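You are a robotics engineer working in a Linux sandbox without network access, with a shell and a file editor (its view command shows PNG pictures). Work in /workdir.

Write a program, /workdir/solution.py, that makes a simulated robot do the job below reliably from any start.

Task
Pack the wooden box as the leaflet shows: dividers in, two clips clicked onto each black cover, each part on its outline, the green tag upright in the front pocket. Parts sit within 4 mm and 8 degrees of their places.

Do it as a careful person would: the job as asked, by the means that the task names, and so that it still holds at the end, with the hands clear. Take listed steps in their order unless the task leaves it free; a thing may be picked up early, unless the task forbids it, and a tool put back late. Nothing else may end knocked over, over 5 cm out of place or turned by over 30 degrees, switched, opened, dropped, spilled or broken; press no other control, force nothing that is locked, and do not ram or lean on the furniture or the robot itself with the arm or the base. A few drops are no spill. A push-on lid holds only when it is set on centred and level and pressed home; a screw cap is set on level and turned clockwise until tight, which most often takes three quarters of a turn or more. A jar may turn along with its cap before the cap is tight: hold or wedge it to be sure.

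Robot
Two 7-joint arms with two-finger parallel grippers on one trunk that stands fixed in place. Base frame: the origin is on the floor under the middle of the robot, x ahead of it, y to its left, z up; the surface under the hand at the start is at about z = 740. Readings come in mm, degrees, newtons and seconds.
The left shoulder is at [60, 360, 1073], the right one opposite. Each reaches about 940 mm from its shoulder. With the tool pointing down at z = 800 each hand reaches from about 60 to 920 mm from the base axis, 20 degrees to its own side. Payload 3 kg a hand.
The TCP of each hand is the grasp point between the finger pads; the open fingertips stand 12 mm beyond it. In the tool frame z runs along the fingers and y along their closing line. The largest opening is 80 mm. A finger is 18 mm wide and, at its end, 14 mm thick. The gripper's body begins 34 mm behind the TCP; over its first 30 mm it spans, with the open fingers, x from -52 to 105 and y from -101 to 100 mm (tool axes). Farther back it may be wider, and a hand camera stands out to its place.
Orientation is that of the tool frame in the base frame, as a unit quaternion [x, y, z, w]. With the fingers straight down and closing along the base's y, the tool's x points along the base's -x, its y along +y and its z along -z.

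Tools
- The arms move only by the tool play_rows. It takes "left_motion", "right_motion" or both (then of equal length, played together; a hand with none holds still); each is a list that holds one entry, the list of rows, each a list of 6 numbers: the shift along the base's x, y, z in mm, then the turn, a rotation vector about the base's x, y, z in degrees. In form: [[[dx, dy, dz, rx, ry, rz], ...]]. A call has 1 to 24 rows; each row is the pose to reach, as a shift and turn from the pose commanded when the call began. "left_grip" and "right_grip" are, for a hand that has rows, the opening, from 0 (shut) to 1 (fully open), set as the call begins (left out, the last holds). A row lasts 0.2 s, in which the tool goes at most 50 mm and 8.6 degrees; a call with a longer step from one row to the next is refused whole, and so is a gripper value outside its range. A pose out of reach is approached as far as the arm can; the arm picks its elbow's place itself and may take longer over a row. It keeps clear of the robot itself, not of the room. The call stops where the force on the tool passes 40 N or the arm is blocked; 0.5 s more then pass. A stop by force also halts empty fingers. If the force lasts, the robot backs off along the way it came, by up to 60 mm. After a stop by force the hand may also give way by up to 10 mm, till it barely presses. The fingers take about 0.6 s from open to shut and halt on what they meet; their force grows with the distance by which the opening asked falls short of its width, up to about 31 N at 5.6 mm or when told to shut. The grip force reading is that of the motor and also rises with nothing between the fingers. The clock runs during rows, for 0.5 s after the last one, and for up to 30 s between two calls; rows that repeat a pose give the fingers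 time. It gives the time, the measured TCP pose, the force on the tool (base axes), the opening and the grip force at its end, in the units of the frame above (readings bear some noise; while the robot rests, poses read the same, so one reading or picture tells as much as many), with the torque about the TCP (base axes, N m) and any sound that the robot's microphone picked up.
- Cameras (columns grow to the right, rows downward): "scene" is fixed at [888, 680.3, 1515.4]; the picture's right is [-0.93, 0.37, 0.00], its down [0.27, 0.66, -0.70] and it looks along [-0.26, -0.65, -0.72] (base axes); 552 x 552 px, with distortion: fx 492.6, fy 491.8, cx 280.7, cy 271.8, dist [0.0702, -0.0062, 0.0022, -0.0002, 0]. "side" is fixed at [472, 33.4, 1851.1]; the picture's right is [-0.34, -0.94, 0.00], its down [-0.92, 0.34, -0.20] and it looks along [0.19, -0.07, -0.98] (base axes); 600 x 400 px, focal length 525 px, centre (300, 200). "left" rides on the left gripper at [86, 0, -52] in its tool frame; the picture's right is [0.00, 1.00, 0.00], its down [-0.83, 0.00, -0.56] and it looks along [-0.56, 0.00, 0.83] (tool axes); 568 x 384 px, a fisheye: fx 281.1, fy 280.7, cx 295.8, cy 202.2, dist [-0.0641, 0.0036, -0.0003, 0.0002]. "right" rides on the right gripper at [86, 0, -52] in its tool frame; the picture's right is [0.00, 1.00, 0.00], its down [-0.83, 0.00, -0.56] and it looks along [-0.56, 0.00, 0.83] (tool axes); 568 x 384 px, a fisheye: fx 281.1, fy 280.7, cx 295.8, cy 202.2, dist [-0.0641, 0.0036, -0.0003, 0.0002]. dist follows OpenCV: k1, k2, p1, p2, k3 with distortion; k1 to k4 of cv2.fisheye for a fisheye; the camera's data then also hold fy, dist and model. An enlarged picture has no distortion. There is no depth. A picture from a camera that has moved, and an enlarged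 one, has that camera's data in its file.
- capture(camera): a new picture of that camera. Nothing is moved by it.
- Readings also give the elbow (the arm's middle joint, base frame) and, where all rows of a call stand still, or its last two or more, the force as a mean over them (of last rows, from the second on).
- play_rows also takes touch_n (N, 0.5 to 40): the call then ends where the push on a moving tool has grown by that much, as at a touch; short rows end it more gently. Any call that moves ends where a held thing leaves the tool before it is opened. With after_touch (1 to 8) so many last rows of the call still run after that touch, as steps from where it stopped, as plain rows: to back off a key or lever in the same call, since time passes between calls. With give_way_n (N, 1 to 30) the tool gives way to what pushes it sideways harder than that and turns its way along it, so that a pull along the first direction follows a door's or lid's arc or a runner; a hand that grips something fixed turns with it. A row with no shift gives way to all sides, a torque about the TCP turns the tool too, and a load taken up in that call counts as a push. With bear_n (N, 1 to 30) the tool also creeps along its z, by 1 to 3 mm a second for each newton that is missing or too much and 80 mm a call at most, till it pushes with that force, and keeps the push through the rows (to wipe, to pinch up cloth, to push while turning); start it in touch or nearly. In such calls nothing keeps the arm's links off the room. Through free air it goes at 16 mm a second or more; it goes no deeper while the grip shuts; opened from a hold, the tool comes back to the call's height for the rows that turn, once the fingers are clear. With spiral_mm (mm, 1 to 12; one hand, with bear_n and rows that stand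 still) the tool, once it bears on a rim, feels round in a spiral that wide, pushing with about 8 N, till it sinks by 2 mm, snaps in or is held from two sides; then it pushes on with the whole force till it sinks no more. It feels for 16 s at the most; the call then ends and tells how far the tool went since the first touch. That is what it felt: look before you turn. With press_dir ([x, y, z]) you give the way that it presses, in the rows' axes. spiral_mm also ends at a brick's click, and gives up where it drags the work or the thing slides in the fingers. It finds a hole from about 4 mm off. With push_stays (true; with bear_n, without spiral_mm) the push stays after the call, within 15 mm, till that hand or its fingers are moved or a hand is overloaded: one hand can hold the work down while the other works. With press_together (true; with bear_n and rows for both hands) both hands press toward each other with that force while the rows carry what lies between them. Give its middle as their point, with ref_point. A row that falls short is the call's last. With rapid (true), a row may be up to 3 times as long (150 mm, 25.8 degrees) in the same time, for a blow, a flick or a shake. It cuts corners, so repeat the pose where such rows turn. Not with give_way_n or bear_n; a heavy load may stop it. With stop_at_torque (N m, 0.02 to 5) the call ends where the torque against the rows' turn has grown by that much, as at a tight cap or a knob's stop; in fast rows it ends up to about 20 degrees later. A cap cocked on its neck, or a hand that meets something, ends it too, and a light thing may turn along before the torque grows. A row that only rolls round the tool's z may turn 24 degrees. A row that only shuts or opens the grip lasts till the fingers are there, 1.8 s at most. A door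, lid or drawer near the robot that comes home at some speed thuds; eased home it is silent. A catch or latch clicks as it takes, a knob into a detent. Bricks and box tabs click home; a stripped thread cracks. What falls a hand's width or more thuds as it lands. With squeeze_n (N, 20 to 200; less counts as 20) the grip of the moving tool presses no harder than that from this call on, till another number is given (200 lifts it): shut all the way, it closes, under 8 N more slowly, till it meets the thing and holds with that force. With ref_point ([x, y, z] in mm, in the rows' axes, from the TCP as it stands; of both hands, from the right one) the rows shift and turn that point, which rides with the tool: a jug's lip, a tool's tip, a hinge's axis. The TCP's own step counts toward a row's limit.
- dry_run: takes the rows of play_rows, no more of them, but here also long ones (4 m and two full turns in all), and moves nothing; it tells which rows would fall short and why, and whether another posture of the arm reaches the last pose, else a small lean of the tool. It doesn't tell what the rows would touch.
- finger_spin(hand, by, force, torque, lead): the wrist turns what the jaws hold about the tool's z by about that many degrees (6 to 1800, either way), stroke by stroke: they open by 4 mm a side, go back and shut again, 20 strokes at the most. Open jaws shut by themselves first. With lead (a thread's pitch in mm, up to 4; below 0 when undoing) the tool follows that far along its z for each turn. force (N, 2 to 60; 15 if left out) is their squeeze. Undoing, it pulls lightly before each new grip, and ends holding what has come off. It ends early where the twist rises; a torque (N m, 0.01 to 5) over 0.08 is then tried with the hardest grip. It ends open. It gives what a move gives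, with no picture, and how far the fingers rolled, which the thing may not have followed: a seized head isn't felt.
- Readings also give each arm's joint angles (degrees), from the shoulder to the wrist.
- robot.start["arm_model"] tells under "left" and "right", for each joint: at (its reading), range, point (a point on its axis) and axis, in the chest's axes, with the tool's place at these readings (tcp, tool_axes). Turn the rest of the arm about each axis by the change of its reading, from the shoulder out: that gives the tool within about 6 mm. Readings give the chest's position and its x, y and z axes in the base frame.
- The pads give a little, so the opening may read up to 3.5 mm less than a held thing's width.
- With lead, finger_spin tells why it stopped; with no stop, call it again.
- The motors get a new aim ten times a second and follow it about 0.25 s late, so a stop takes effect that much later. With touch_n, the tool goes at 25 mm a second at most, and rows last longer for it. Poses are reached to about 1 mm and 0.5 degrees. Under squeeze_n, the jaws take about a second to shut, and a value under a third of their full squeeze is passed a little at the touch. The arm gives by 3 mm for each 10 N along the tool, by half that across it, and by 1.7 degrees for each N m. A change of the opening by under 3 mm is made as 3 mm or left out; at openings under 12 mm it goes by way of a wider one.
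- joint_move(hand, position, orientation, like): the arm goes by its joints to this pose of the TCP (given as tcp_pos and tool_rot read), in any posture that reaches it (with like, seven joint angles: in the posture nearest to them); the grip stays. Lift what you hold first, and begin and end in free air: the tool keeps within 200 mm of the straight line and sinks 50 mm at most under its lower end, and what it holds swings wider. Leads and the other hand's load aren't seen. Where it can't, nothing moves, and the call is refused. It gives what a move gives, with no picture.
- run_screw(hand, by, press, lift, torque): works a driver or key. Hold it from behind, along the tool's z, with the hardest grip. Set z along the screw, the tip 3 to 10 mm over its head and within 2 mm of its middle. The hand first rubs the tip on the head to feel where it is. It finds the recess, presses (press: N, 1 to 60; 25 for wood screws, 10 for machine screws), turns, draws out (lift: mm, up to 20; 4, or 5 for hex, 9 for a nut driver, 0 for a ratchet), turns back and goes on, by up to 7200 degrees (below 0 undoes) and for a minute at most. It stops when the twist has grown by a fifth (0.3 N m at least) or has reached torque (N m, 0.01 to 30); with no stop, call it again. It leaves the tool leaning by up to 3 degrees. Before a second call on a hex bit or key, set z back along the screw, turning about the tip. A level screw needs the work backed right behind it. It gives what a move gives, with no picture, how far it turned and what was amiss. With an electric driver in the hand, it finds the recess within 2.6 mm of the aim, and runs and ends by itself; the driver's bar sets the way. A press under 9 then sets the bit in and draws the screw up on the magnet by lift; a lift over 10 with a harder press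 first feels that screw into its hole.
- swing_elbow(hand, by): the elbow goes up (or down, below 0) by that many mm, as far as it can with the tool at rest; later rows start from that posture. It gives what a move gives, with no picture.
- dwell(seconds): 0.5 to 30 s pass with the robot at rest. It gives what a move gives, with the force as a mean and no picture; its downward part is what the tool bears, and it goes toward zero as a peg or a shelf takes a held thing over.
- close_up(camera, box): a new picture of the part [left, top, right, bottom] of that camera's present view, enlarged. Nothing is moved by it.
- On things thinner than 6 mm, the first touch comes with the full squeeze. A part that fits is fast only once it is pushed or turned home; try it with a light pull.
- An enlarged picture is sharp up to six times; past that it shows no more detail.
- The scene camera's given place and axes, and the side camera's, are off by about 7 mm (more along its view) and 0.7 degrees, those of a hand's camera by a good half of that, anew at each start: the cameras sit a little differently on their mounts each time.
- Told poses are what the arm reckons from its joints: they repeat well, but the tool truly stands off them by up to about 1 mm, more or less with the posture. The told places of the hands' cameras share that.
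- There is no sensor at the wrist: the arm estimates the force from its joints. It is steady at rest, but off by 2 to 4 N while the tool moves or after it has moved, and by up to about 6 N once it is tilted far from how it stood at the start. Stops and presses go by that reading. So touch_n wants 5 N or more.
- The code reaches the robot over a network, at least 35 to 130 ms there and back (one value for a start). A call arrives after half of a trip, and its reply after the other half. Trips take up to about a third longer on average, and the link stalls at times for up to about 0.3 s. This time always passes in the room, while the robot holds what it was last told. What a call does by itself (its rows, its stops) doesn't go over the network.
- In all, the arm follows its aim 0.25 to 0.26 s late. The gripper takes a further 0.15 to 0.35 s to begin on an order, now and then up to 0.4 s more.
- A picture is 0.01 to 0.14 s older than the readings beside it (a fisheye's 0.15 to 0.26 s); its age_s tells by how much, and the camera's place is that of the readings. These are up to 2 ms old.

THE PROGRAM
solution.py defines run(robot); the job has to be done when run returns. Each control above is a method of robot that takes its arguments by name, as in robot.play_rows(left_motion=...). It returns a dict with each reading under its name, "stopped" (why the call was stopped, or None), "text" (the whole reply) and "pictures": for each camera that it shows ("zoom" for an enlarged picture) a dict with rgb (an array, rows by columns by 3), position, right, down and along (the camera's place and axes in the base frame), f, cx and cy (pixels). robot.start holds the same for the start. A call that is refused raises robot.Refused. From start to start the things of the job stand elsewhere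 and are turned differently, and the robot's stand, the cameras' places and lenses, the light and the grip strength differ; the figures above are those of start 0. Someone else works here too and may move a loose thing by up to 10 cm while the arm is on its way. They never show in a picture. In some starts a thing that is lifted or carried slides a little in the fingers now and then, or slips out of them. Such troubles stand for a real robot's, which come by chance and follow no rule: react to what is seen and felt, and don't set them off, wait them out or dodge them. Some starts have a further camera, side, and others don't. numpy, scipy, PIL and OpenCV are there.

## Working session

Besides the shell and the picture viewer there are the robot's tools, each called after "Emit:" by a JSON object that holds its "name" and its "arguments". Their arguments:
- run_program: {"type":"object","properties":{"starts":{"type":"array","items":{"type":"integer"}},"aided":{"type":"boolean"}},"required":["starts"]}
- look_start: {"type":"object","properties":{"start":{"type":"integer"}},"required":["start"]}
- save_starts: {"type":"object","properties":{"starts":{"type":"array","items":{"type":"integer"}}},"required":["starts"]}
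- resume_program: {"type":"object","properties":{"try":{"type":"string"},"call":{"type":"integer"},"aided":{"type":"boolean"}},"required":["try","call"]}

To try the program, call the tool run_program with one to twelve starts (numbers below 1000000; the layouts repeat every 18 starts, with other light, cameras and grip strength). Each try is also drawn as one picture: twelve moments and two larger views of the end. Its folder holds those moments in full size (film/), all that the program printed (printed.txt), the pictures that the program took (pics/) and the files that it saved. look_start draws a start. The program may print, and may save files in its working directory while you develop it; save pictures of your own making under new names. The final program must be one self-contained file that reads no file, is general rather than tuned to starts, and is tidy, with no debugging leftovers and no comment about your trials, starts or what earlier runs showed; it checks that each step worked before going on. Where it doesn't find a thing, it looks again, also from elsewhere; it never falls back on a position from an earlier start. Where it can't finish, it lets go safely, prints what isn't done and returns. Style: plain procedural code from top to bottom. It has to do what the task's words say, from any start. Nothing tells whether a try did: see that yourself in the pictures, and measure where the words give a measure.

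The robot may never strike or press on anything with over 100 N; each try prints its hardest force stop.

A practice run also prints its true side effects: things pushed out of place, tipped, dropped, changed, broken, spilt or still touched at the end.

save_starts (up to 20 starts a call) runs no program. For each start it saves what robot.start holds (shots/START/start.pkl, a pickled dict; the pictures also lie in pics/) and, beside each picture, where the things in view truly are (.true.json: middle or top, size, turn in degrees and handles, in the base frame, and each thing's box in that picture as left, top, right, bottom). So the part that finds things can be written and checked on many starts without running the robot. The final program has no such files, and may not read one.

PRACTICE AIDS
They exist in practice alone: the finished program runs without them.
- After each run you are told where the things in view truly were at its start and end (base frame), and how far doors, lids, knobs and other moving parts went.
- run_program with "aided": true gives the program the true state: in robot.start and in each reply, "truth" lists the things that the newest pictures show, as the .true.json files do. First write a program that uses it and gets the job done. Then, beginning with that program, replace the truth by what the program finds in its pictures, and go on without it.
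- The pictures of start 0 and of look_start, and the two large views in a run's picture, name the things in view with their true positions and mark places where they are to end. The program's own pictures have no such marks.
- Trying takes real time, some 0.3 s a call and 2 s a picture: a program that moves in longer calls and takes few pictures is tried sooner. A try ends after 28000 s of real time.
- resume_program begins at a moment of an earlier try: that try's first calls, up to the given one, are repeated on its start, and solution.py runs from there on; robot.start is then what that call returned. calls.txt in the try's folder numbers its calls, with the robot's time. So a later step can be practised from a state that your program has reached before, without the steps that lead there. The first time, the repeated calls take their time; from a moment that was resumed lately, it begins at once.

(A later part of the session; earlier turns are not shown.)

```bash
cd /workdir && cat src/30_fit.py src/40_find.py
```

```text
# ------------------------------------------------------------------ edge models of the things
# An edge sample is a row of: point, direction (outside on its right) and how it looks.

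def strokes(corners, looks, gap=4.0):
    corners = np.asarray(corners, float)
    steps = np.diff(corners, axis=0)
    lengths = np.linalg.norm(steps, axis=1) + 1e-9
    marks = np.r_[0, np.cumsum(lengths)]
    count = max(1, round(marks[-1] / gap))
    at = (np.arange(count) + 0.5) * marks[-1] / count
    k = np.searchsorted(marks, at) - 1
    along = steps[k] / lengths[k, None]
    return np.c_[corners[k] + along * (at - marks[k])[:, None], along, np.full(count, looks)]


def ring(half_x, half_y, radius, z, looks, middle=(0, 0), gap=4.0):
    """Samples along a level rectangle with round corners."""
    corners = [(middle[0] + sx * (half_x - radius) + radius * np.cos(a),
                middle[1] + sy * (half_y - radius) + radius * np.sin(a), z)
               for k, (sx, sy) in enumerate(((1, 1), (-1, 1), (-1, -1), (1, -1)))
               for a in np.linspace(k, k + 1, 10) * np.pi / 2]
    return strokes(corners + corners[:1], looks, gap)


def facing(edges, seen_from):
    """For each sample of a ring, the tangent of the angle by which its wall faces the eye."""
    to_eye = seen_from - edges[:, :3]
    return (to_eye[:, 0] * edges[:, 4] - to_eye[:, 1] * edges[:, 3]) / np.abs(to_eye[:, 2])


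def plate_edges(kind, seen_from, carried):
    """Both edges of a standing plate's top and its outline; the lower part only while it is carried."""
    x, y, z = SIZE[kind] / [2, 2, 1]
    rows = [ring(x, y, 0, z, ANY, gap=x / 18)]
    for end in (-1, 1):
        for face in (-1, 1):
            if (seen_from[0] * end > x) != (seen_from[1] * face > y):
                rows.append(strokes([(end * x, face * y, 2 if carried else z - 30), (end * x, face * y, z - 2)], ANY, 1.2))
        rows.append(strokes([(end * x, -1.0, z), (end * x, 1.0, z)], ANY, 0.5))
    if carried:
        foot = ring(x, y, 0, 0, ANY, gap=x / 18)
        rows.append(foot[facing(foot, seen_from) > 0.1])
    return np.vstack(rows)


def clip_edges(seen_from):
    flange, foot = ring(9.8, 9.8, 9.8, 6.0, LIGHT, gap=1.6), ring(8, 8, 8, 0.4, ANY, gap=1.6)
    flange[facing(flange, seen_from) > 0.7, 6] = ANY
    ray = seen_from - flange[:, :3]
    passing = [np.linalg.norm((flange[:, :3] + ray * ((z - 6) / ray[:, 2:]))[:, :2], axis=1) for z in (9, 13, 17, 21)]
    rows = [flange[np.min(passing, axis=0) > 7], foot[facing(foot, seen_from) > 0.75], ring(3, 3, 3, 24, LIGHT, gap=1.6)]
    if np.hypot(*seen_from[:2]) > 0.5 * seen_from[2]:
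        across = np.array([-seen_from[1], seen_from[0], 0]) / np.hypot(*seen_from[:2]) * 5.9
        rows += [strokes([side * across + [0, 0, 14], side * across + [0, 0, 20]], ANY, 1.2) for side in (-1, 1)]
    return np.vstack(rows)


def socket_edges(y, gap):
    return np.vstack([ring(r, r, r, SOCKET_TOP, looks, (0, y), gap) for r, looks in ((9.4, DARK), (11.7, LIGHT))])


def cover_edges(seen_from, clips):
    top, foot = ring(21, 47.9, 8.1, 13.7, DARK, gap=2.5), ring(20.6, 47.3, 8.5, 1.8, DARK, gap=2.5)
    rows = [top[facing(top, seen_from) <= 0], foot[facing(foot, seen_from) > 0], ring(18.7, 45.6, 7, 14.2, DARK, gap=4)]
    for y in SOCKETS:
        socket = np.array([0, y, SOCKET_FLOOR])
        filled = any(np.linalg.norm(clip - socket) < 15 for clip in clips)
        rows.append(clip_edges(seen_from - socket) + [*socket, 0, 0, 0, 0] if filled else socket_edges(y, 2.5))
    return np.vstack(rows)


@functools.cache
def pieces_of(kind):
    """Points on the skin of each convex piece of a thing."""
    if kind in PLATES:
        return [lattice(corners_of(kind)[0], corners_of(kind)[-1], 8)]
    return [np.vstack([ring(*level, ANY, gap=2)[:, :3] for level in piece]) for piece in PIECES[kind]]


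def outline_edges(kind, seen_from):
    """The outline of a thing from any side, with the notches of a divider."""
    axes = Rotation.align_vectors([seen_from], [[0, 0, 1]])[0].as_matrix()

    def flat(points):
        rays = (points - seen_from) @ axes
        return (-np.linalg.norm(seen_from) * rays[:, :2] / rays[:, 2:]).astype(np.float32)

    hulls = [piece[cv2.convexHull(flat(piece), returnPoints=False)[:, 0]] for piece in pieces_of(kind)]
    rows = []
    for hull in hulls:
        edges = strokes(np.vstack([hull, hull[:1]]), ANY, SIZE[kind].max() ** 0.5 / 3.5)
        others = [flat(other) for other in hulls if other is not hull]
        rows.append(edges[[all(cv2.pointPolygonTest(other, spot, True) < -0.3 for other in others) for spot in flat(edges[:, :3]).tolist()]])
    if abs(seen_from[1]) > np.hypot(seen_from[0], seen_from[2]):
        for x, low, high in NOTCHES.get(kind, []):
            side = 2.5 * np.sign(seen_from[1])
            rows += [strokes([(x + side, 0, low), (x + side, 0, high)], ANY, 2), strokes([(x - side, 0, high), (x - side, 0, low)], ANY, 2)]
    return np.vstack(rows)


def edges_of(kind, pose, seen_from):
    """The edges, in its own frame, that a thing at this pose shows to an eye at `seen_from`."""
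    seen_from = within(pose, seen_from)
    if kind == "box":
        rows = [ring(*BOX_SEAM, 0, RIM, LINE, gap=8), ring(*BOX_INNER, 0, RIM, ANY, gap=12), ring(*BOX_OUTER, 0, RIM, ANY, gap=12)]
        for divider in packed(*DIVIDERS):
            x, y, z = SIZE[divider["kind"]] / [2, 2, 1] - [8, 0, 0]
            rows += [strokes(placed(seat_of(divider["step"]), [(-x, side, z), (x, side, z)]), ANY, 6) for side in (-y, y)]
        return np.vstack(rows + [ring(22.3, 47.3, 4, 0, LINE, STEPS[step][1], 6) for step in steps_left() if STEPS[step][0] in COLUMN])
    if kind == "cover":
        return cover_edges(seen_from, [within(pose, clip["pose"][:3, 3]) for clip in packed("clip")])
    if kind == "socket":
        return socket_edges(0, 1.2)
    if kind == "cup":
        return np.vstack([ring(22.1, 48, 13, 30, ANY, gap=3), ring(18.2, 44.1, 9.5, 30, DARK, gap=3)])
    if kind == "bezel":
        return np.vstack([ring(21.6, 47.2, 0, 17, ANY, gap=3)] + [ring(14.3, 17.7, 0, 17, ANY, (0, y), 3) for y in (-21, 21)])
    return clip_edges(seen_from) if kind == "clip" else plate_edges(kind, seen_from, S["load"] is not None)


# ------------------------------------------------------------------ fitting the models to pictures

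def edge_strengths(view, pixels, across, looks, unit, steps):
    """Edge strength at half units along the normal through each pixel, `steps` to either side."""
    along = across[:, ::-1] * [1, -1]
    offsets = np.arange(-steps - 8, steps + 9) / 2
    spots = (pixels[:, None, None] + unit[:, None, None, None] * (
        across[:, None, None] * offsets[:, None, None] + along[:, None, None] * np.arange(-2, 3)[:, None]))
    colour = sample(view["colour"], spots).mean(2)
    level = ndimage.uniform_filter1d(colour.mean(2), 33, axis=1, mode="wrap") + 15
    slope = ndimage.gaussian_filter1d(colour, 1.8, axis=1, order=1) * 4.5
    dip = ndimage.gaussian_filter1d(colour.mean(2), 2.4, axis=1, order=2) * 17
    looks = looks[:, None]
    strength = np.select([looks == ANY, looks == LINE], [np.sqrt((slope ** 2).mean(2)), dip], slope.mean(2) * looks)
    return np.maximum(strength / level, 0)[:, 8:-8]


def align(kind, pose, views, spread, frame=None, mount_spread=np.zeros(6), search=True):
    """Move a pose by about `spread` (mm and degrees in `frame`) till the model lies on the pictures.

    With `mount_spread` the camera's seat on the hand is fitted too. Gives the pose, the share of the
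    visible edges that were found and the share of the model that was visible."""
    frame = pose if frame is None else frame
    hand, spread = views[0]["hand"], np.r_[spread, mount_spread]
    mount, scales, back = S["mount"][hand], np.diag(spread)[spread > 0], np.linalg.inv(frame) @ pose

    def moved(x):
        S["mount"][hand] = mount @ nudge((x @ scales)[6:])
        return frame @ nudge((x @ scales)[:6]) @ back

    x, dice = np.zeros(len(scales)), np.random.default_rng(0).normal(size=(2000, len(scales)))
    for wide in (True, False, False, False)[0 if search else 1:]:
        slopes, strengths, total = [], [], 0
        for view in views:
            now = moved(x)
            edges = outline_edges(kind, within(now, eye(view))) if "marked" in view else edges_of(kind, now, eye(view))
            total += len(edges)
            edges = edges[sees(view, placed(now, edges[:, :3]))]
            if len(edges) == 0:
                continue
            points = placed(now, edges[:, :3])
            pixels = project(view, points)
            along = project(view, placed(now, edges[:, :3] + 0.05 * edges[:, 3:6])) - pixels
            across = along[:, ::-1] * [-1, 1] / (np.linalg.norm(along, axis=1)[:, None] + 1e-9)
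            unit = np.maximum(1, view["f"] / np.linalg.norm(points - eye(view), axis=1) / 2.5)
            steps = 90 if wide else 8
            strengths.append(edge_strengths(view, pixels, across, edges[:, 6], unit, steps))
            shifts = [project(view, placed(moved(x + 0.01 * e), edges[:, :3])) - pixels for e in np.eye(len(x))]
            slopes.append(np.einsum("kni,ni->nk", shifts, across) * 200 / unit[:, None])
        if sum(map(len, slopes)) < 8:
            return moved(0 * x), 0.0, 0.0
        slopes, strengths = np.vstack(slopes), np.vstack(strengths)
        scores, each = strengths / (strengths + 0.12), np.arange(len(slopes))
        if wide:
            typical, parents = np.median(np.linalg.norm(slopes, axis=1)), x[None]
            for share in (1, 0.3, 0.15, 0.07, 0.03):
                soft = ndimage.gaussian_filter1d(scores, max(0.5, share * typical / 10), axis=1)
                trials = np.vstack([parents, parents[np.arange(len(dice)) % len(parents)] + share * dice])
                index = np.clip(np.rint(trials @ slopes.T).astype(int) + steps, 0, 2 * steps)
                ranks = np.argsort(0.002 * (trials ** 2).sum(1) - soft[each, index].mean(1))
                parents = trials[ranks[:int(2 + 60 * share)]]
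            x = parents[0]
            continue
        middle = strengths[:, 1:-1]
        peaks = (middle >= strengths[:, :-2]) & (middle > strengths[:, 2:])
        k = np.argmax(peaks * scores[:, 1:-1] * np.exp(-(np.arange(1 - steps, steps) / 5) ** 2), axis=1) + 1
        a, b, c = strengths[each, k - 1], strengths[each, k], strengths[each, k + 1]
        found = peaks[each, k - 1] & (b > 0.03)
        offsets = k - steps + found * (a - c) / np.minimum(2 * (a - 2 * b + c), -1e-9)
        change = 0 * x
        for _ in range(6):
            miss = offsets - slopes @ change
            weights = found * scores[each, k] / (1 + (miss / 1.2) ** 2) * 0.3
            change = np.linalg.solve(slopes.T * weights @ slopes + np.eye(len(x)), slopes.T * weights @ offsets - x)
        x = x + change
    clear = np.clip((b - strengths.mean(1)) / 0.05, 0, 1) * (b > 0.7 * strengths.max(1))
    return moved(x), np.mean(found * (np.abs(miss) < 2) * clear), len(slopes) / total


# ------------------------------------------------------------------ finding things

def tints(view, colour):
    """Brightness, warmth (red over blue) and greenness of colours, as logarithms against the table."""
    c = np.log(colour + 6) - S["grey"][view["hand"]]
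    return c.mean(-1), c[..., 0] - c[..., 2], c[..., 1] - c[..., 0]


def table_grey(views):
    """The colour that one camera gives the bare table."""
    ground, colours = grid((300, -600), (880, 600), 10), []
    for view in views:
        colour, sharp = from_above(view, ground, TABLE)
        colours.append(np.log(colour[sharp > 0.05] + 6))
    colours = np.vstack(colours)
    return np.median(colours[np.abs(colours[:, 0] - colours[:, 2]) < 0.35], axis=0)


def voted(views, ground, z, test):
    """For each spot on the level z, the share of the views that show a colour which passes the test."""
    passed, total = 0, 1e-4
    for view in views:
        colour, sharp = from_above(view, ground, z)
        passed = passed + sharp * test(*tints(view, cv2.blur(colour, (2, 2))))
        total = total + sharp
    return passed / total


def edge_field(views, ground, z):
    """Edge directions on the level z as doubled angles, averaged over the views."""
    field, total = np.zeros(ground.shape, np.float32), 1e-4
    for view in views:
        colour, sharp = from_above(view, ground, z)
        colour = cv2.GaussianBlur(colour, (0, 0), 0.7)
        gx, gy = cv2.Sobel(colour, -1, 1, 0) / 4, cv2.Sobel(colour, -1, 0, 1) / 4
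        xx, yy, xy = (gx * gx).mean(2), (gy * gy).mean(2), (gx * gy).mean(2)
        weight = sharp ** 1.5 / (xx + yy + (0.07 * (cv2.blur(colour.mean(2), (5, 5)) + 15)) ** 2)
        field += np.dstack([xx - yy, 2 * xy]) * weight[..., None]
        total = total + sharp ** 1.5
    return field / np.atleast_3d(total)


def matches(maps, ground, points, weights, yaws, count, apart):
    """The best (score, x, y, yaw) for points with weights(yaw) laid on the maps."""
    pitch = ground[0, 1, 0] - ground[0, 0, 0]
    half = int(np.linalg.norm(points, axis=1).max() / pitch) + 2
    best, best_yaw = np.full(ground.shape[:2], -9.0, np.float32), np.zeros(ground.shape[:2])
    for yaw in yaws:
        cells = np.rint(points @ pose_at([0, 0, 0], yaw)[:2, :2].T / pitch).astype(int) + half
        kernel = np.zeros((2 * half + 1, 2 * half + 1, maps.shape[2]), np.float32)
        np.add.at(kernel, (cells[:, 1], cells[:, 0]), weights(yaw))
        score = sum(cv2.filter2D(maps[..., k], -1, kernel[..., k], borderType=cv2.BORDER_CONSTANT) for k in range(maps.shape[2]))
        best_yaw[score > best] = yaw
        best = np.maximum(best, score)
    found = []
    for _ in range(count):
        k = np.unravel_index(np.argmax(best), best.shape)
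        found.append((best[k], *ground[k], best_yaw[k]))
        best[np.linalg.norm(ground - ground[k], axis=2) < apart] = -9
    return found


def rough_box(views, low, high):
    """Where a wood-coloured rim of the box's size stands."""
    ground = grid(low, high, 4.0)
    wood = voted(views, ground, TABLE + FLOOR + RIM, lambda light, warm, green: (warm > 0.28) & (light > -1.1))
    bands = [ring(BOX_OUTER[0] + out, BOX_OUTER[1] + out, 0, 0, ANY)[:, :2] for out in (-12, -5, 5, 12)]
    weights = np.concatenate([np.full(len(band), sign / len(band)) for band, sign in zip(bands, (0.5, 0.5, -0.5, -0.5))])
    _, x, y, yaw = matches(np.atleast_3d(wood).astype(np.float32), ground, np.vstack(bands), lambda yaw: weights[:, None],
                           np.arange(0, 180, 2.0), 1, 1)[0]
    return pose_at([x, y, TABLE + FLOOR], yaw)


def calibrate(views):
    """Fit one hand camera's seat, and the box, to views of the empty box from different sides."""
    hand, start = views[0]["hand"], S["box"]
    seen = []
    for view in views:
        pose, _, _ = align("box", start, [view], [9, 9, 7, 0, 0, 2])
        pose, quality, _ = align("box", pose, [view], [2, 2, 2, 0.5, 0.5, 0.5])
        if quality > 0.7:
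            seen.append((view, np.linalg.inv(camera(view)) @ pose))
    if len(seen) < 3:
        return False
    told, corners = S["mount"][hand], [(x, y, 0) for x in (-100, 100) for y in (-80, 80)]

    def misfit(x):
        box = start @ pose_at([x[0], x[1], 0], x[2])
        misses = [placed(view["tool"] @ told @ nudge(x[3:]) @ pose, corners) - placed(box, corners) for view, pose in seen]
        return np.r_[np.ravel(misses), x[3:6] / 10, x[6:] / 0.7]

    x = least_squares(misfit, np.zeros(9)).x
    S["mount"][hand], S["box"] = told @ nudge(x[3:]), start @ pose_at([x[0], x[1], 0], x[2])
    S["box"], quality, _ = align("box", S["box"], [view for view, _ in seen], [2, 2, 0, 0, 0, 0.3],
                                 mount_spread=[2, 2, 2, 0.3, 0.3, 0.3], search=False)
    return quality > 0.7


def label_match(box, views):
    """How well the words on the box's floor read as they should with the box this way round."""
    total = 0.0
    for kind, x in COLUMN.items():
        word = cv2.putText(np.zeros((80, 300), np.uint8), kind.upper(), (5, 65), cv2.FONT_HERSHEY_SIMPLEX, 2, 255, 7)
        left, top, wide, high = cv2.boundingRect(word)
        half = 6.5 if kind == "cup" else 4.2
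        for y in ROWS:
            ground = grid((x - 19, y - half), (x + 19, y + half), 0.5)[::-1]
            points = placed(box, np.dstack([ground, np.zeros(ground.shape[:2])]))
            ink = cv2.resize(word[top:top + high, left:left + wide], ground.shape[1::-1], interpolation=cv2.INTER_AREA)
            for view in views:
                if sees(view, points).all():
                    total -= np.corrcoef(ink.ravel(), sample(view["colour"], project(view, points)).mean(2).ravel())[0, 1]
    return total


def colours_at(views, pose, spots):
    """Brightness, warmth and greenness of those spots of a thing that the views show."""
    points = placed(pose, spots)
    rows = [np.array(tints(view, sample(view["colour"], project(view, points)[None])[0]))[:, sees(view, points)] for view in views]
    return np.hstack(rows)


def coloured(kind, light, warm, green):
    """Whether a colour can belong to a thing of this kind."""
    if kind in PLATES:
        return (green > 0.2) & (warm > -0.4) if kind == "tag" else (warm > 0.2) & (green < -0.1)
    return (np.abs(warm + 0.02) < 0.17) & (np.abs(green) < 0.12)


def right_colour(kind, pose, views):
    """Whether a thing at this pose has the colour of its kind and stands out as it should."""
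    x, y, z = SIZE[kind] / [2, 2, 1]
    if kind == "clip":
        spots = ring(1.5, 1.5, 1.5, z, ANY, gap=1.5)
    elif kind in PLATES:
        spots = strokes([(2 - x, 0, z - 1), (x - 2, 0, z - 1)], ANY)
    else:
        spots = ring(x - (5 if kind == "cover" else 2.5), y - 4, 9, z, ANY)
    own = colours_at(views, pose, spots[:, :3])
    around = colours_at(views, pose, ring(x + 9, y + 9, 9, z / 2, ANY)[:, :3])
    if own.shape[1] == 0 or around.shape[1] == 0:
        return False
    on_table = dict(cover=(-9, -0.95), cup=(-0.6, 0.35), bezel=(-0.6, 9), clip=(0.1, 9))
    in_box = dict(cover=(-9, -0.2), cup=(-0.3, 9), bezel=(0, 9), clip=(0.1, 9))
    low, high = (on_table if pose[2, 3] < TABLE + 5 else in_box).get(kind, (-9, 9))
    return coloured(kind, *np.median(own, axis=1)) and low < np.median(own[0]) - np.percentile(around[0], 60) < high


def best_views(views, p, count):
    """The views that show the point p from nearest above."""
    near = [view for view in views if sees(view, np.array([p]))[0]]
    return sorted(near, key=lambda view: np.linalg.norm((eye(view) - p) * [1.5, 1.5, 1]))[:count]


def whole_length(kind, pose, views):
    """Whether both ends of a long divider are there, which tells it from a short one."""
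    x, z = SIZE[kind][0] / 2, SIZE[kind][2]
    for side in (-1, 1) if kind == "long" else ():
        spots = strokes([(side * (x - 28), 0, z - 2), (side * (x - 3), 0, z - 2)], ANY)[:, :3]
        near = best_views(views, placed(pose, spots[len(spots) // 2]), 2)
        if near and not coloured(kind, *np.median(colours_at(near, pose, spots), axis=1)):
            return False
    return True


def covers(pose, half, points):
    """Which ground points lie in the rectangle of half sizes `half` round a pose."""
    return (np.abs((points[..., :2] - pose[:2, 3]) @ pose_at([0, 0, 0], yaw_of(pose))[:2, :2]) < half[:2]).all(-1)


def find(kind, views, low, high, foot, others):
    """Upright things of a kind that stand at the height `foot` clear of `others`: poses, the best first."""
    edges = edges_of(kind, np.eye(4), [0, 0, 1e4])
    level = np.median(edges[:, 2])
    edges = edges[np.abs(edges[:, 2] - level) < 0.8]
    ground = grid(low, high, 1.5 if kind == "clip" else 2.0)
    taken = height_at(S["room"], ground) > 0
    for pose, half in others:
        taken |= covers(pose, half, ground)
    colour = voted(views, ground, foot + level - (8 if kind in PLATES else 0), lambda *tint: coloured(kind, *tint))
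    maps = np.dstack([edge_field(views, ground, foot + level), cv2.dilate(colour, np.ones((3, 3)))]).astype(np.float32) * ~taken[..., None]
    doubled = 2 * np.arctan2(edges[:, 4], edges[:, 3])
    beyond = np.array([(side * (SIZE[kind][0] / 2 + d), 0) for side in (-1, 1) for d in (10, 16, 22, 28) if kind in PLATES]).reshape(-1, 2)

    def weights(yaw):
        angles = doubled + np.radians(2 * yaw)
        return np.vstack([np.c_[-np.cos(angles), -np.sin(angles), np.ones(len(edges))] / len(edges), np.tile([0, 0, -0.05], (len(beyond), 1))])

    yaws = [0] if kind == "clip" else np.arange(0, 180, 1.5 if SIZE[kind][0] > 200 else 5.0)
    found = []
    for score, x, y, yaw in matches(maps, ground, np.vstack([edges[:, :2], beyond]), weights, yaws, 8, 18):
        near = best_views(views, [x, y, foot + level], 2)
        if score > 1.3 and near:
            spread = [8 if kind in PLATES else 2.5, 2.5, 0, 0, 0, 0 if kind == "clip" else 150 / SIZE[kind].max()]
            fits = [align(kind, pose_at([x, y, foot], yaw), [view], spread) for view in near]
            pose, quality, _ = max(fits, key=lambda fit: fit[1] * fit[2])
            if kind in PLATES:
                pose = align(kind, pose, best_views(views, [x, y, foot + level], 3), spread)[0]
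            if score + quality > 2 and right_colour(kind, pose, near) and whole_length(kind, pose, views):
                found.append((2 * score + quality, pose))
    return [pose for _, pose in sorted(found, key=lambda candidate: -candidate[0])]


# ------------------------------------------------------------------ what stands in the way

def height_at(heights, points):
    cells = np.rint((points[..., :2] - MAP_LOW) / MAP_PITCH).astype(int)
    return heights[np.clip(cells[..., 1], 0, heights.shape[0] - 1), np.clip(cells[..., 0], 0, heights.shape[1] - 1)]


def map_room(views):
    """Heights over the table of the blue totes and of the leaflet, which leans away from the robot."""
    ground = grid(MAP_LOW, MAP_HIGH, MAP_PITCH)
    low, high = (ndimage.binary_opening(voted(views, ground, z, lambda light, warm, green: warm < -0.3) > 0.75, iterations=2)
                 for z in (TABLE, TABLE + TOTE))
    heights = TOTE * (ndimage.binary_dilation(low, iterations=5) & ndimage.binary_dilation(high))
    paper = voted(views, ground, TABLE, lambda light, warm, green: (green < -0.025) & (light > 0) & (warm < 0.22)) > 0.4
    labels, count = ndimage.label(ndimage.binary_opening(ndimage.binary_closing(paper, iterations=3), iterations=2))
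    if count:
        sheet = labels == 1 + np.argmax(np.bincount(labels.ravel())[1:])
        hull = cv2.fillConvexPoly(np.zeros(sheet.shape, np.uint8), cv2.convexHull(cv2.findNonZero(sheet.astype(np.uint8))), 1)
        depth = np.cumsum(np.maximum.accumulate(ndimage.binary_dilation(hull, iterations=2), axis=1), axis=1)
        heights = np.maximum(heights, depth * MAP_PITCH * LEAFLET_SLOPE)
    return heights
```

```bash
cd /workdir && cat src/45_fallen.py src/50_plan.py
```

```text
# ------------------------------------------------------------------ finding things that have fallen

def marked(kind, view):
    """A view with a fourth colour, which marks the material of this kind of thing. It is fitted by outlines."""
    light, warm, green = tints(view, cv2.GaussianBlur(view["colour"], (0, 0), 0.8 if "model" in view else 1.6))
    mark = MARK
    for value, (low, high), soft in zip((light, warm, -green - warm / 3), MATERIAL[kind], (0.3, 0.05, 0.02)):
        mark = mark * np.clip(0.5 + np.minimum(value - low, high - value) / soft, 0, 1)
    return dict(view, marked=view, colour=np.dstack([view["colour"], mark]).astype(np.float32))


def beside_outline(kind, pose, seen_from, gap):
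    """Points `gap` mm inside and outside a thing's outline as seen from a place."""
    edges = outline_edges(kind, within(pose, seen_from))
    points = placed(pose, edges[:, :3])
    out = np.cross(edges[:, 3:6] @ pose[:3, :3].T, seen_from - points)
    out *= gap / (np.linalg.norm(out, axis=1)[:, None] + 1e-9)
    return points - out, points + out


def agreement(kind, pose, views):
    """How well the outline of a thing at this pose parts its material from the rest, up to 1."""
    steps, total = [], 0
    for view in views:
        inner, outer = beside_outline(kind, pose, eye(view), 1.5)
        marks = sample(view["colour"], project(view, np.array([inner, outer])))[..., 3] / MARK
        steps += list((marks[0] - marks[1] / 2)[sees(view, outer)])
        total += len(outer)
    return sum(steps) / max(len(steps), 0.6 * total)


def rough_poses(kind, rest, views, ground, taken):
    """Scores and poses, at any height, for a thing that rests in this way, the best first."""
    start = resting(kind, rest)
    inner, outer = (beside_outline(kind, start, np.array([0, 0, 1e4]), gap)[side] for side, gap in enumerate((2, 4)))
    weights = np.r_[np.ones(len(inner)), -np.ones(len(outer)) / 2][:, None] / len(inner)
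    step = 180 if kind == "clip" and rest != CLIP_SIDE else 500 / SIZE[kind].max()
    yaws, found = np.arange(0, 180 if rest in (UPRIGHT, UPTURNED) else 360, step), []
    for foot in TABLE + np.arange(0, 70, 8):
        laid = [from_above(view, ground, foot + np.median(inner[:, 2])) for view in views]
        marks = sum(colour[..., 3] * sharp for colour, sharp in laid) / (sum(sharp for _, sharp in laid) + 1e-4) / MARK * ~taken
        for some in np.array_split(yaws, min(len(yaws), 6)):
            for score, x, y, yaw in matches(marks[..., None], ground, np.vstack([inner, outer])[:, :2], lambda yaw: weights, some, 3, 15):
                found.append((score, pose_at([x, y, foot], yaw) @ start))
    return sorted(found, key=lambda option: -option[0])


def fit_outline(kind, pose, views, spreads):
    """Fit a thing to marked views in stages, by its inner edges too if they show: how well it fits, up to 1, and its pose."""
    plain = [view["marked"] for view in views if kind not in PLATES and tilt_of(pose) < 45]
    for spread in spreads:
        pose, quality, shown = align(kind, pose, views + plain, spread, level_frame(kind, pose))
    unusual = tilt_of(pose) > (45 if kind in ("cover", "bezel") else 140)
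    return (quality * min(1, shown / 0.6) + agreement(kind, pose, views)) / 2 - 0.1 * unusual, pose


def fit_fallen(kind, rough, views, blocks):
    """Fit a thing as leaning in any way or, if that is nearly as good, as resting squarely on what is under it."""
    lean = min(14, 1600 / SIZE[kind].max())
    spread = np.array([4, 4, 6, *((14, lean) if kind in PLATES else (lean, 14)), lean / 2])
    score, free = fit_outline(kind, rough, views, np.outer([1, 0.6, 0.25], spread))
    fits = [(score, raised(free, np.clip(-depth_in(kind, free, []), 0, 3)))]
    turned = pose_at([0, 0, 0], wrap(yaw_of(level_frame(kind, free)) - yaw_of(level_frame(kind, rough)), 180)) @ rough
    for level in (rough, shifted(turned, middle_of(kind, free) - middle_of(kind, turned))):
        points = placed(level, np.vstack(pieces_of(kind)))
        fall = height_over(points, [block for block in blocks if block[2] < points[:, 2].min() + 10], -2)
        if abs(fall) < 10:
            perched = points[:, 2].min() - fall > TABLE + FLOOR + 2
            score, pose = fit_outline(kind, raised(level, -fall), views, np.outer([0.8, 0.25], spread * [1, 1, perched, 0, 0, 1]))
            apart = cdist(placed(pose, corners_of(kind)), placed(free, corners_of(kind))).min(1).max()
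            fits.append((max(score + 0.06, fits[0][0] + 0.01 if apart < 5 and score > fits[0][0] - 0.2 else 0), pose))
    return max(fits, key=lambda fit: fit[0])


def alike(kind, other):
    return MATERIAL[kind] == MATERIAL[other] or {kind, other} == {"cup", "bezel"}


def is_another(thing, pose):
    """Whether a fit at this pose has settled on another thing that is known."""
    points = placed(pose, np.vstack(pieces_of(thing["kind"])))
    for other in S["things"]:
        if other is not thing and alike(thing["kind"], other["kind"]):
            corners, local = corners_of(other["kind"]), within(other["pose"], points)
            if ((local > corners[0] - 5) & (local < corners[-1] + 5)).all(1).mean() > 0.6:
                return True
    return False


def balanced(kind, pose):
    """Whether a divider at this pose would stand on its edge up on something, with no slot to hold it there."""
    points = placed(pose, corners_of(kind))
    slots = [S["box"] @ seat_of(step) for step in steps_left() if STEPS[step][0] == kind]
    aloft = kind in DIVIDERS and abs(pose[2, 2]) > 0.7 and points[:, 2].min() > TABLE + FLOOR + 12
    return aloft and all(np.abs(within(slot, points)[:, 1]).max() > 10 for slot in slots)


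def find_anyhow(thing, views, low, high):
    """Where the views show a thing between two corners, however it lies: scores and poses, the best first."""
    kind, blocks = thing["kind"], obstacles(but=thing)
    views = [marked(kind, view) for view in views]
    ground = grid(low - SIZE[kind].max() / 2, high + SIZE[kind].max() / 2, 1.5 if kind == "clip" else 2.0)
    taken = height_at(S["room"], ground) > 0
    for other in S["things"]:
        if other is not thing and (alike(kind, other["kind"]) or (other["step"] is None and other["kind"] not in PLATES)):
            frame, half, _ = block_of(other["kind"], other["pose"])
            taken |= covers(frame, half + 2, ground)
    found = []
    for rest in [UPRIGHT] + RESTS[kind]:
        tried = []
        for score, pose in rough_poses(kind, rest, views, ground, taken):
            corners = placed(pose, corners_of(kind))
            if len(tried) == 10 or score < 0.2:
                break
            middle = middle_of(kind, pose)
            near = max(best_views(views, middle, 3), best_views(views, np.maximum(middle, [-np.inf, -np.inf, TABLE + FLOOR + RIM]), 3), key=len)
            if near and -14 < depth_in(kind, pose, blocks) < 14 and all(np.abs(corners - other).max() > 10 for other in tried):
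                tried.append(corners)
                found.append(right_way_up(kind, *fit_fallen(kind, pose, near, blocks), [view["marked"] for view in near]))
                note("anyhow", rest, score, middle_of(kind, pose), found[-1][0], middle_of(kind, found[-1][1]), tilt_of(found[-1][1]), depth_in(kind, found[-1][1], blocks))
    sunk = 14 if kind == "clip" else 7
    found = [(score - 0.08 * sum(np.linalg.norm(middle_of(kind, pose) - p) < 25 for p in S["empty"]), pose) for score, pose in found
             if -sunk < depth_in(kind, pose, blocks) < 8 and not is_another(thing, pose) and not balanced(kind, pose)]
    return sorted(found, key=lambda option: -option[0])


def patterned(kind, pose, views):
    """How much the colour changes from spot to spot where a plate has its print or its notches."""
    areas = [PRINT] if kind == "tag" else [((x - 5, 0, low), (x + 5, 0, high)) for x, low, high in NOTCHES[kind]]
    spots, steps = np.vstack([lattice(*area, 1.5) for area in areas]), [0.0]
    for view in views:
        points = np.array([placed(pose, spots + [aside, 0, 0]) for aside in (-1.5, 1.5)])
        colours = np.log(sample(view["colour"], project(view, points)) + 6)
        steps += list(np.abs(colours[0] - colours[1]).sum(1)[sees(view, points[0])])
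    return np.mean(steps)


def right_way_up(kind, score, pose, views):
    """A plate's pose, turned over if its print or notches show at the other edge, and its score with the print counted in."""
    if kind not in PLATES or (kind in DIVIDERS and tilt_of(pose) < 45):
        return score, pose
    ways = [(patterned(kind, turned, views), turned) for turned in (pose, pose @ nudge([0, 0, SIZE[kind][2], 0, 180, 0]))]
    pattern, pose = max(ways, key=lambda way: way[0])
    note("way up", kind, score, tilt_of(pose), *[way[0] for way in ways])
    return score + 0.2 * (min(pattern, 1.2) - 1) * (kind == "tag"), pose

# ------------------------------------------------------------------ choosing how to hold a thing

def grip(tips, yaw, before, after, span, lean=0, sway=0, cost=0, hold=0, rest=UPRIGHT, slack=0):
    """A way to hold a thing that rests as `rest`.

    It has the fingertips in the thing's frame, the tool's yaw, the openings before and after, the width
    that is held, and by how much the tool may lean about the closing line and sway across it."""
    return dict(tips=np.array(tips, float), yaw=yaw, before=before, after=after, span=span, lean=lean, sway=sway, cost=cost,
                hold=hold, rest=rest, slack=slack)


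def flat_grips(places):
    return [grip((x, -0.5, 23), yaw, 58, 56, 46, 0, 20, rest=FLAT, cost=(x / 22) ** 2) for x in places for yaw in (0, 180)]


def scooping_grips():
    """Grips on a lying clip from every side, also off its middle, for where there is little room."""
    return [grip(np.array([4, 0, 12]) + lying(CLIP_SIDE)[:3, :3].T @ placed(pose_at([0, 0, 0], yaw), [off, 0, 0]), yaw, 31, 30, 19, 0 if off or yaw % 18 else 24,
                 rest=CLIP_SIDE, slack=5, cost=20 + 3 * abs(off)) for yaw in range(0, 360, 6) for off in (0, -3, 3)]


GRIPS = {
    "long": [grip((x, 0, 32), 0, 30, 20, 4, 16, 40, cost=abs(x)) for x in (0, -24, 24)] + flat_grips((-133, -108, -86, -63, 0, 63, 86, 108, 133)),
    "short": [grip((-30, 0, 32), 0, 30, 20, 4, 16, 40), grip((30, 0, 32), 0, 30, 20, 4, 16, 40, cost=8)] + flat_grips((-100, -76, -52, 0, 52, 76, 100)),
    "tag": [grip((0, 0, 49), 90, 76, 72, 60, 24, slack=-1), grip((0, 0, 46), 0, 26, 20, 4, 24, 30, cost=25)]
           + [grip((0, -0.5, 14), yaw, 74, 70, 60, rest=FLAT, slack=-1) for yaw in (-90, 90)]
           + [grip((0, -0.5, 32), yaw, 76, 74, 64, rest=FLAT, slack=-1, cost=10) for yaw in (0, 180)]
           + [grip(tips, yaw, 26, 20, 4, rest=rest) for tips, rest in (((-17, 0, 22), SIDEWAYS), ((0, 0, 13), UPTURNED)) for yaw in (0, 180)],
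    "cover": [grip((0, 0, 7), 90, 0, 0, 11.5, 8, 13, hold=20), grip((0, 0, 4), 90, 58, 54, 42, 38, 13, cost=20)],
    "cup": [grip((0, 0, 19.5), 90, 60, 46.5, 42, 38, 13), grip((0, 0, 22), 90, 0, 0, 8, 8, 13, hold=17, cost=45)]
           + [grip((0, 45, 18), yaw, 18, 14, 3.5, 38, 13, cost=40) for yaw in (0, 180)]
           + [grip((-4, y, 15), yaw, 46, 42, 30, 16, rest=CUP_SIDE, cost=10 - abs(y) / 4) for y in (-32, 0, 32) for yaw in (-90, 90)]
           + [grip((0, y, 14), 90, 60, 52, 39, rest=UPTURNED, slack=2) for y in (-25, 25)],
    "bezel": [grip((0, 0, 7), 0, 22, 14, 7.5, 16, 13), grip((0, 0, 4), 90, 60, 56, 43, 38, 13, cost=20)],
    "clip": [grip((0, 0, 9.5), 0, 28, 17, 12, 24)]
            + [grip((5.5, 0, -1), yaw, 32, 28, 18, rest=CLIP_SIDE, slack=1) for yaw in (0, 180)]
            + [grip((0, 0, 4), 0, 28, 24, 16, rest=UPTURNED)] + scooping_grips(),
}


def tool_on(way, pitch, roll=0):
    """The tool's pose in the frame of the thing that it holds."""
    lie = lying(way["rest"])[:3, :3]
    axes = lie.T @ tool_at([0, 0, 0], way["yaw"], pitch, roll)[:3, :3]
    return framed(way["tips"] + lie[2] * (5 + 6 * abs(np.sin(np.radians(pitch)))) - 7 * axes[:, 2], axes)


def twins(kind, pose):
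    """The poses in which a thing looks and fits the same."""
    return [pose @ pose_at([0, 0, 0], yaw) for yaw in np.arange(0, 360, 6 if kind == "clip" else 180)]


BODY = np.vstack([lattice((-24, -101, -35.5), (24, 101, -35.5), 6), lattice((-32, -101, -50), (32, 101, -50), 12),
                  lattice((-52, -28, -46), (-30, 28, -46), 7), lattice((70, -20, -42), (105, 20, -42), 7),
                  lattice((-55, -55, -110), (110, 55, -110), 22), lattice((-65, -65, -190), (65, 65, -190), 26)])


@functools.lru_cache
def finger_points(opening):
    profile = [(0, 12), (4, 12), (8, 12), (11, 12), (14.5, 12), (14.5, 3), (14.5, -6), (17.5, -10.5), (20.5, -15), (23.5, -19.5),
               (26.5, -24), (32, -29), (38, -33)]
    return np.array([(x, side * (opening / 2 + y), z) for y, z in profile for x in (-9, -4.5, 0, 4.5, 9) for side in (-1, 1)])


def block_of(kind, pose):
    """An upright block round a thing: its frame, half sizes and top."""
    frame, points = level_frame(kind, pose), placed(pose, np.vstack(pieces_of(kind)))
    return frame, np.abs(within(frame, points)[:, :2]).max(0), points[:, 2].max()


def blocks_at(pose, parts):
    """Upright blocks for parts, each a middle, half sizes and a top in the frame `pose`."""
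    return [(pose @ pose_at([*middle, 0]), np.array(half, float), pose[2, 3] + top) for middle, half, top in parts]


def box_walls():
    (inner_x, inner_y), (outer_x, outer_y) = BOX_INNER, BOX_OUTER
    parts = [(POCKET[:2], (34, 6), 33)]
    for side in (-1, 1):
        parts += [((side * (inner_x + outer_x) / 2, 0), ((outer_x - inner_x) / 2, outer_y), RIM),
                  ((0, side * (inner_y + outer_y) / 2), (outer_x, (outer_y - inner_y) / 2), RIM),
                  ((side * (outer_x + 6), 0), (7, 65), RIM - 8)]
    return blocks_at(S["box"], parts)


def obstacles(but=None):
    """Upright blocks for the box, the holders and every thing except one."""
    if S["box"] is None:
        return []
    blocks = box_walls() + blocks_at(S["box"], [((0, 0), BOX_OUTER, 0)])
    for slot, half in zip(S["rack"], (21, 30, 30)):
        cheeks = [((x, side * (half + 3) / 2), (9, (half - 3) / 2), RACK_BAR_TOP) for x in RACK_BARS for side in (-1, 1)]
        blocks += blocks_at(slot, [((0, 0), (90, half), 0)] + cheeks)
    for slot in S["stand"]:
        blocks += blocks_at(slot, [((0, 0), (34, 21), 0)] + [((0, y), (34, 4.5), RACK_BAR_TOP) for y in (-7.5, 7.5)])
    return blocks + [block_of(thing["kind"], thing["pose"]) for thing in S["things"] if but is None or (thing is not but and thing["on"] is not but)]


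def gap_to(points, blocks):
    """The least distance from points to the blocks."""
    gap = np.inf
    for pose, half, top in blocks:
        near = points[points[:, 2] < top + 30]
        if len(near):
            local = np.abs((near[:, :2] - pose[:2, 3]) @ pose[:2, :2]) - half
            gap = min(gap, np.maximum(local.max(1), near[:, 2] - top).min())
    return gap


def depth_in(kind, pose, blocks):
< truncated lines 258-259 >
...vstack(pieces_of(kind)))
    return min(gap_to(points, blocks), points[:, 2].min() - TABLE)


def height_over(points, blocks, margin):
    """How far points could sink before one meets the table or a block that is wider by `margin`."""
    heights = [points[covers(pose, half + margin, points), 2].min(initial=np.inf) - top for pose, half, top in blocks]
    return min([points[:, 2].min() - TABLE] + heights)


def room_gap(points):
    return (points[:, 2] - TABLE - height_at(S["room"], points)).min()


def strain(hand, tool, opening, blocks, own):
    """How awkward a tool pose is; infinite if it is out of reach or the hand would touch something."""
    reach, twist = reach_left(hand, tool), abs(angles(hand, tool)[0] - easy_yaw(hand, tool[:3, 3]))
    inward = 410 - np.linalg.norm((placed(tool, [0, 0, -207]) - S["shoulder"][hand])[:2])
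    if reach < 3 or twist > 140 or inward > 90:
        return np.inf
    body, fingers = placed(tool, BODY), placed(tool, finger_points(opening))
    gap = min(gap_to(fingers, blocks), 25)
    if gap >= 1:
        gap = min(gap, gap_to(body, blocks + [own]), room_gap(body) - 3)
    return np.inf if gap < 1 or room_gap(fingers) < 0.5 else 40 / gap + 80 / reach + max(0, twist - 90) / 5 + max(0, inward) / 4


def as_resting(kind, pose, rest):
    """Those twins of a pose that come nearest to this way of resting."""
    poses = twins(kind, pose)
    tilts = [tilt_of(twin @ lying(rest).T) for twin in poses]
    return [twin for twin, tilt in zip(poses, tilts) if tilt < min(tilts) + 0.01 and tilt < 85]


def easiest(hand, poses, way, pitch, opening, blocks, own, rolls=(0,)):
    """The least awkward tool pose that holds a thing resting at one of `poses` in this way: cost, thing's pose, roll."""
    best = (np.inf, None, 0)
    for roll in rolls if poses else ():
        on = tool_on(way, pitch, roll)
        for twin in poses:
            lean = 180 - tilt_of(twin @ on)
            cost = 1.5 * abs(roll) + max(0, lean - np.hypot(pitch, roll)) / 2
            if cost < best[0] and lean < 45:
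                best = min(best, (cost + strain(hand, twin @ on, opening, blocks, own), twin, roll), key=lambda option: option[0])
    return best


def pinches(way, tool, blocks):
    """Whether something else would come between the fingers as they shut."""
    tips = lattice((-7, way["span"] / 2 + 2, 11), (7, way["before"] / 2, 11), 3)
    return way["before"] > way["span"] + 4 and gap_to(placed(tool, np.vstack([tips, tips * [1, -1, 1]])), blocks) < 0


def holds_at(kind, pose, blocks, picking):
    """For each hand, grip and pitch that works at a pose, the easiest tool pose there."""
    found, trapped = {}, kind in PLATES and tilt_of(pose) > 70 and depth_in(kind, raised(pose, 4), blocks) < -2.5
    own, poses = block_of(kind, pose), {rest: as_resting(kind, pose, rest) for rest in {way["rest"] for way in GRIPS[kind]}}
    for hand in () if trapped else SIDE:
        for k, way in enumerate(GRIPS[kind]):
            sway = min(way["sway"], abs(tilt_of(pose) - 90) + 2) * picking
            rolls = [r for r in (0, -5, 5, -9, 9, -13, 13, -20, 20, -30, 30, -40, 40) if abs(r) <= sway]
            for pitch in (p for p in (0, -8, 8, -16, 16, -24, 24, -31, 31, -38, 38) if abs(p) <= way["lean"]):
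                option = easiest(hand, poses[way["rest"]], way, pitch, way["before" if picking else "after"], blocks, own, rolls)
                if np.isfinite(option[0]) and not (picking and pinches(way, option[1] @ tool_on(way, pitch, option[2]), blocks)):
                    found[hand, k, pitch] = option
    return found


def base_cost(kind, key):
    return GRIPS[kind][key[1]]["cost"] + abs(key[2]) * (3 if kind == "clip" else 1)


def tried_before(thing, way):
    """What it costs that a way has been tried more than once on a thing that lies here."""
    middle = middle_of(thing["kind"], thing["pose"])
    return 50 * max(0, sum(way == other and np.linalg.norm(middle - p) < 20 for other, p in S["tried"]) - 1)


def ranked(kind, holds):
    return sorted(holds, key=lambda key: base_cost(kind, key) + holds[key][0])


def resting_places(thing, rest, blocks):
    """Poses at which a thing can be set down for a new grip, the nearest to it and the box first."""
    kind, lie, middle = thing["kind"], resting(thing["kind"], rest), S["box"][1, 3]
    in_holder = kind in PLATES and rest == UPRIGHT
    if in_holder:
        spots = [slot for slot in S["rack"] if not any(covers(slot, np.array([150, 10]), other["pose"][:3, 3])
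                                                       for other in S["things"] if other is not thing and other["step"] is None)]
        if kind == "tag":
            spots = [slot @ pose_at([x, 0, 0]) for slot in spots for x in RACK_BARS] + S["stand"]
    else:
        yaws = range(0, 360, 30) if rest != UPRIGHT else [0] if kind == "clip" else range(0, 180, 30)
        spots = [pose_at([x, y, TABLE], yaw) @ lie for x, y in grid((360, middle - 400), (720, middle + 420), 40).reshape(-1, 2) for yaw in yaws]
    half = np.maximum(np.abs(placed(lie, corners_of(kind))[:, :2]).max(0) + 22, 60)
    around = within(lie, lattice((*-half, 5), (*half, 5), 10))
    for spot in sorted(spots, key=lambda spot: np.linalg.norm((spot - thing["pose"])[:2, 3]) + np.linalg.norm((spot - S["box"])[:2, 3])):
        points = placed(spot, around)
        if in_holder or (points[:, 0].min() > WORK_LOW[0] and room_gap(points) > 0 and gap_to(points, blocks) > 0):
            yield spot


def first_resting_place(thing, keys, onward, blocks):
    """The nearest resting place that one of the holds `keys` gets to and one of `onward`, if any, takes it from."""
    kind = thing["kind"]

    def works(key, spot, opening):
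        way = GRIPS[kind][key[1]]
        cost, twin, _ = easiest(key[0], as_resting(kind, spot, way["rest"]), way, key[2], way[opening], blocks, block_of(kind, spot))
        return twin if cost < 18 else None

    for spot in resting_places(thing, GRIPS[kind][keys[0][1]]["rest"], blocks):
        if not onward or any(works(key, spot, "before") is not None for key in onward):
            for key in keys:
                twin = works(key, spot, "after")
                if twin is not None:
                    return key, twin
    return None


def leaning_in(hand, lean):
    """The tool's poses at the meeting place as it leans toward the other hand with its camera outward or behind."""
    return tool_at(MEETING, -90 * SIDE[hand], lean), tool_at(MEETING, 0, 0, -SIDE[hand] * lean)


def meetings(kind, key):
    """The upright holds in which the other hand can take over a thing held as `key`, each with the poses of both tools."""
    hand, way, found = OTHER[key[0]], GRIPS[kind][key[1]], []
    giving, poses = finger_points(way["after"]), twins(kind, np.linalg.inv(tool_on(way, 0)))
    takers = [(k, other) for k, other in enumerate(GRIPS[kind]) if other["rest"] == UPRIGHT and way["slack"] < 3]
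    for (k, other), pitch, twin in itertools.product(takers, (0, 16), poses):
        relative = twin @ tool_on(other, pitch)
        lean, taking = tilt_of(relative) / 2, placed(relative, finger_points(other["before"]))
        for giver, taker in itertools.product(leaning_in(key[0], lean), leaning_in(hand, lean)):
            if np.allclose((giver @ relative)[:3, :3], taker[:3, :3], atol=0.03):
                giver = shifted(giver, -giver[:3, :3] @ relative[:3, 3] / 2)
                gap = min(cdist(np.vstack([BODY, giving]), placed(relative, BODY)).min(), cdist(BODY, taking).min())
                if gap > 14 and cdist(giving, taking).min() > 3.5:
                    found.append((other["cost"] + 2 * pitch - gap, (hand, k, pitch), giver, giver @ relative))
    return [meeting[1:] for meeting in sorted(found, key=lambda meeting: meeting[0])]


def plan_righting(thing, picks, blocks):
    """For a thing that lies: a handover that stands it up or else a place to lay it down where one can begin."""
    kind, keys = thing["kind"], ranked(thing["kind"], picks)
    rest, ends, handovers = GRIPS[kind][keys[0][1]]["rest"], {}, {}
    for key in ((hand, k, 0) for hand in SIDE for k, way in enumerate(GRIPS[kind]) if way["rest"] == rest):
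        for meeting in meetings(kind, key):
            if meeting[0] not in ends:
                ends[meeting[0]] = first_resting_place(thing, [meeting[0]], None, blocks)
            if ends[meeting[0]]:
                handovers.setdefault(key, dict(key=key, end=ends[meeting[0]][1], meeting=meeting, onward=60))
    ready = [handovers[key] for key in keys if key in handovers]
    relay = not ready and handovers and first_resting_place(thing, keys[:3], list(handovers), blocks)
    return [dict(key=relay[0], end=relay[1], onward=120)] if relay else ready[:1]


def plan(things, goal):
    """Choose a thing and how to carry it: straight to the goal, or else to a place where it can be taken anew."""
    kind, jobs = things[0]["kind"], []
    for thing in things:
        blocks = obstacles(but=thing)
        picks, puts = holds_at(kind, thing["pose"], blocks, True), holds_at(kind, goal, blocks, False)
        picks = {key: (pick[0] + tried_before(thing, key[:2]), *pick[1:]) for key, pick in picks.items()}
        standing = {key: pick for key, pick in picks.items() if GRIPS[kind][key[1]]["rest"] == UPRIGHT}
        options = [dict(key=key, end=puts[key][1], direct=True, onward=puts[key][0]) for key in standing if key in puts]
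        if standing and puts and min((base_cost(kind, key) + picks[key][0] + puts[key][0] for key in picks if key in puts), default=np.inf) > 70:
            onward = ranked(kind, puts)[:3]
            relay = first_resting_place(thing, ranked(kind, standing)[:3], onward, blocks)
            if relay:
                options.append(dict(key=relay[0], end=relay[1], onward=40 + base_cost(kind, onward[0]) + puts[onward[0]][0]))
        if len(picks) > len(standing):
            options += plan_righting(thing, {key: pick for key, pick in picks.items() if key not in standing}, blocks)
        for option in options:
            key, (cost, start, roll) = option["key"], picks[option["key"]]
            jobs.append(dict(option, cost=base_cost(kind, key) + cost + option["onward"], thing=thing, hand=key[0], way=GRIPS[kind][key[1]],
                             pitch=key[2], start=start, roll=roll))
    return min(jobs, key=lambda job: job["cost"], default=None)


def presses_on(thing, blocks):
    """The best tool poses in which shut fingers press on a thing, each with its cost and hand."""
    own = frame, half, top = block_of(thing["kind"], thing["pose"])
    reach, presses = np.maximum(half - 12, 5), []
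    yaws = np.r_[np.arange(0, 360, 15), yaw_of(S["box"]) - yaw_of(frame) + np.arange(0, 360, 90)]
    for x, y in lattice((*-reach, 0), (*reach, 0), reach.max() / 3)[:, :2]:
        options = []
        for hand, yaw, pitch in itertools.product(SIDE, yaws, (0, -15, 15, -30)):
            tool = frame @ tool_on(grip((x, y, top - frame[2, 3]), yaw, 0, 0, 0), pitch)
            options.append((strain(hand, tool, 0, blocks, own) + abs(pitch) / 2 + 8 * np.hypot(*(x, y) / half), hand, tool))
        presses += sorted(options, key=lambda press: press[0])[:8]
    return sorted((press for press in presses if np.isfinite(press[0])), key=lambda press: press[0])


def slides(kind, pose, yaw, blocks):
    """The motions, ever longer, that slide a thing in one direction; a divider veers and turns where it grazes something."""
    room, step = min(depth_in(kind, raised(pose, 2), blocks), 0) - 1.5, max(6, SIZE[kind].max() / 20)
    veers = list(itertools.product((0, -2, 2, -4, 4, -7, 7), (0, -1, 1, -2.5, 2.5))) if kind in DIVIDERS else [(0, 0)]
    motion = np.eye(4)
    for _ in range(24):
        ahead, options = pose_at(middle_of(kind, motion @ pose), yaw), []
        for aside, turn in veers:
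            onward = ahead @ pose_at([step, aside, 0], turn) @ np.linalg.inv(ahead) @ motion
            depth = depth_in(kind, raised(onward @ pose, 2), blocks)
            if depth >= room:
                options.append((min(depth, 0.5) - abs(aside) / 8 - abs(turn) / 4, onward))
                if depth >= 0.5 and not aside and not turn:
                    break
        if not options:
            return
        motion = max(options, key=lambda option: option[0])[1]
        yield motion


def ease_after(kind, pose, blocks):
    """What the best grip costs on a thing that has been slid to this pose; a divider drops flat once nothing holds it up."""
    frame, perched = level_frame(kind, pose), 0
    if kind in DIVIDERS and frame[2, 3] > TABLE + 4:
        flat = pose_at([*frame[:2, 3], TABLE], yaw_of(frame)) @ resting(kind, FLAT)
        pose, perched = (flat, 0) if depth_in(kind, raised(flat, 2), blocks) > 1 else (pose, 25)
    return min((base_cost(kind, key) + 3 * hold[0] + perched for key, hold in holds_at(kind, pose, blocks, True).items()), default=np.inf)


def toppling(kind, pose, blocks):
    """The motions that work a part on its side off the wall it fell from, in a weave that leaves it standing, and tip it onto its foot."""
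    frame = level_frame(kind, pose)
    side = max((-1, 1), key=lambda side: gap_to(placed(frame, lattice((side * 12, -30, 0), (side * 40, 30, 0))), blocks))
    path = [(side * k / 2.2, 4.5 * np.sin(k * np.pi / 5), 0) for k in range(1, 101)] + [(side * 20, 0, 0)]
    return [pose_at(frame[:3, :3] @ spot) for spot in path]


def plan_drag(thing):
    """For a thing that no grip gets at: the hand, the tool pose that presses on it, the direction and the motions toward free room."""
    kind, pose, blocks = thing["kind"], thing["pose"], obstacles(but=thing)
    if holds_at(kind, pose, blocks, True):
        return None
    own, presses, best, drag = block_of(kind, pose), presses_on(thing, blocks), np.inf, None
    if kind in ("cover", "bezel") and tilt_of(pose) > 55:
        motions = toppling(kind, pose, blocks)
        return next(((hand, tool, "over", motions) for _, hand, tool in presses
                     if all(np.isfinite(strain(hand, motion @ tool, 0, blocks, own)) for motion in motions[::3])), None)
    free = middle_of(kind, next(resting_places(thing, RESTS[kind][0], blocks), pose))
    for k, yaw in enumerate(np.r_[yaw_of(own[0]) + np.arange(0, 360, 90), yaw_of(S["box"]) + np.arange(0, 360, 22.5)]):
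        left, motions = list(presses), []
        for motion in slides(kind, pose, yaw, blocks):
            motions = motions + [motion]
            while left and not all(np.isfinite(strain(left[0][1], moved @ left[0][2], 0, blocks, own)) for moved in motions[::-1]):
                del left[0]
            cost = left[0][0] + 2 * len(motions) + tried_before(thing, k) if left else np.inf
            if cost >= best:
                break
            cost += min(ease_after(kind, motion @ pose, blocks), 500 + np.linalg.norm(middle_of(kind, motion @ pose) - free))
            if cost < best:
                best, drag = cost, (*left[0][1:], k, motions)
    return drag
```

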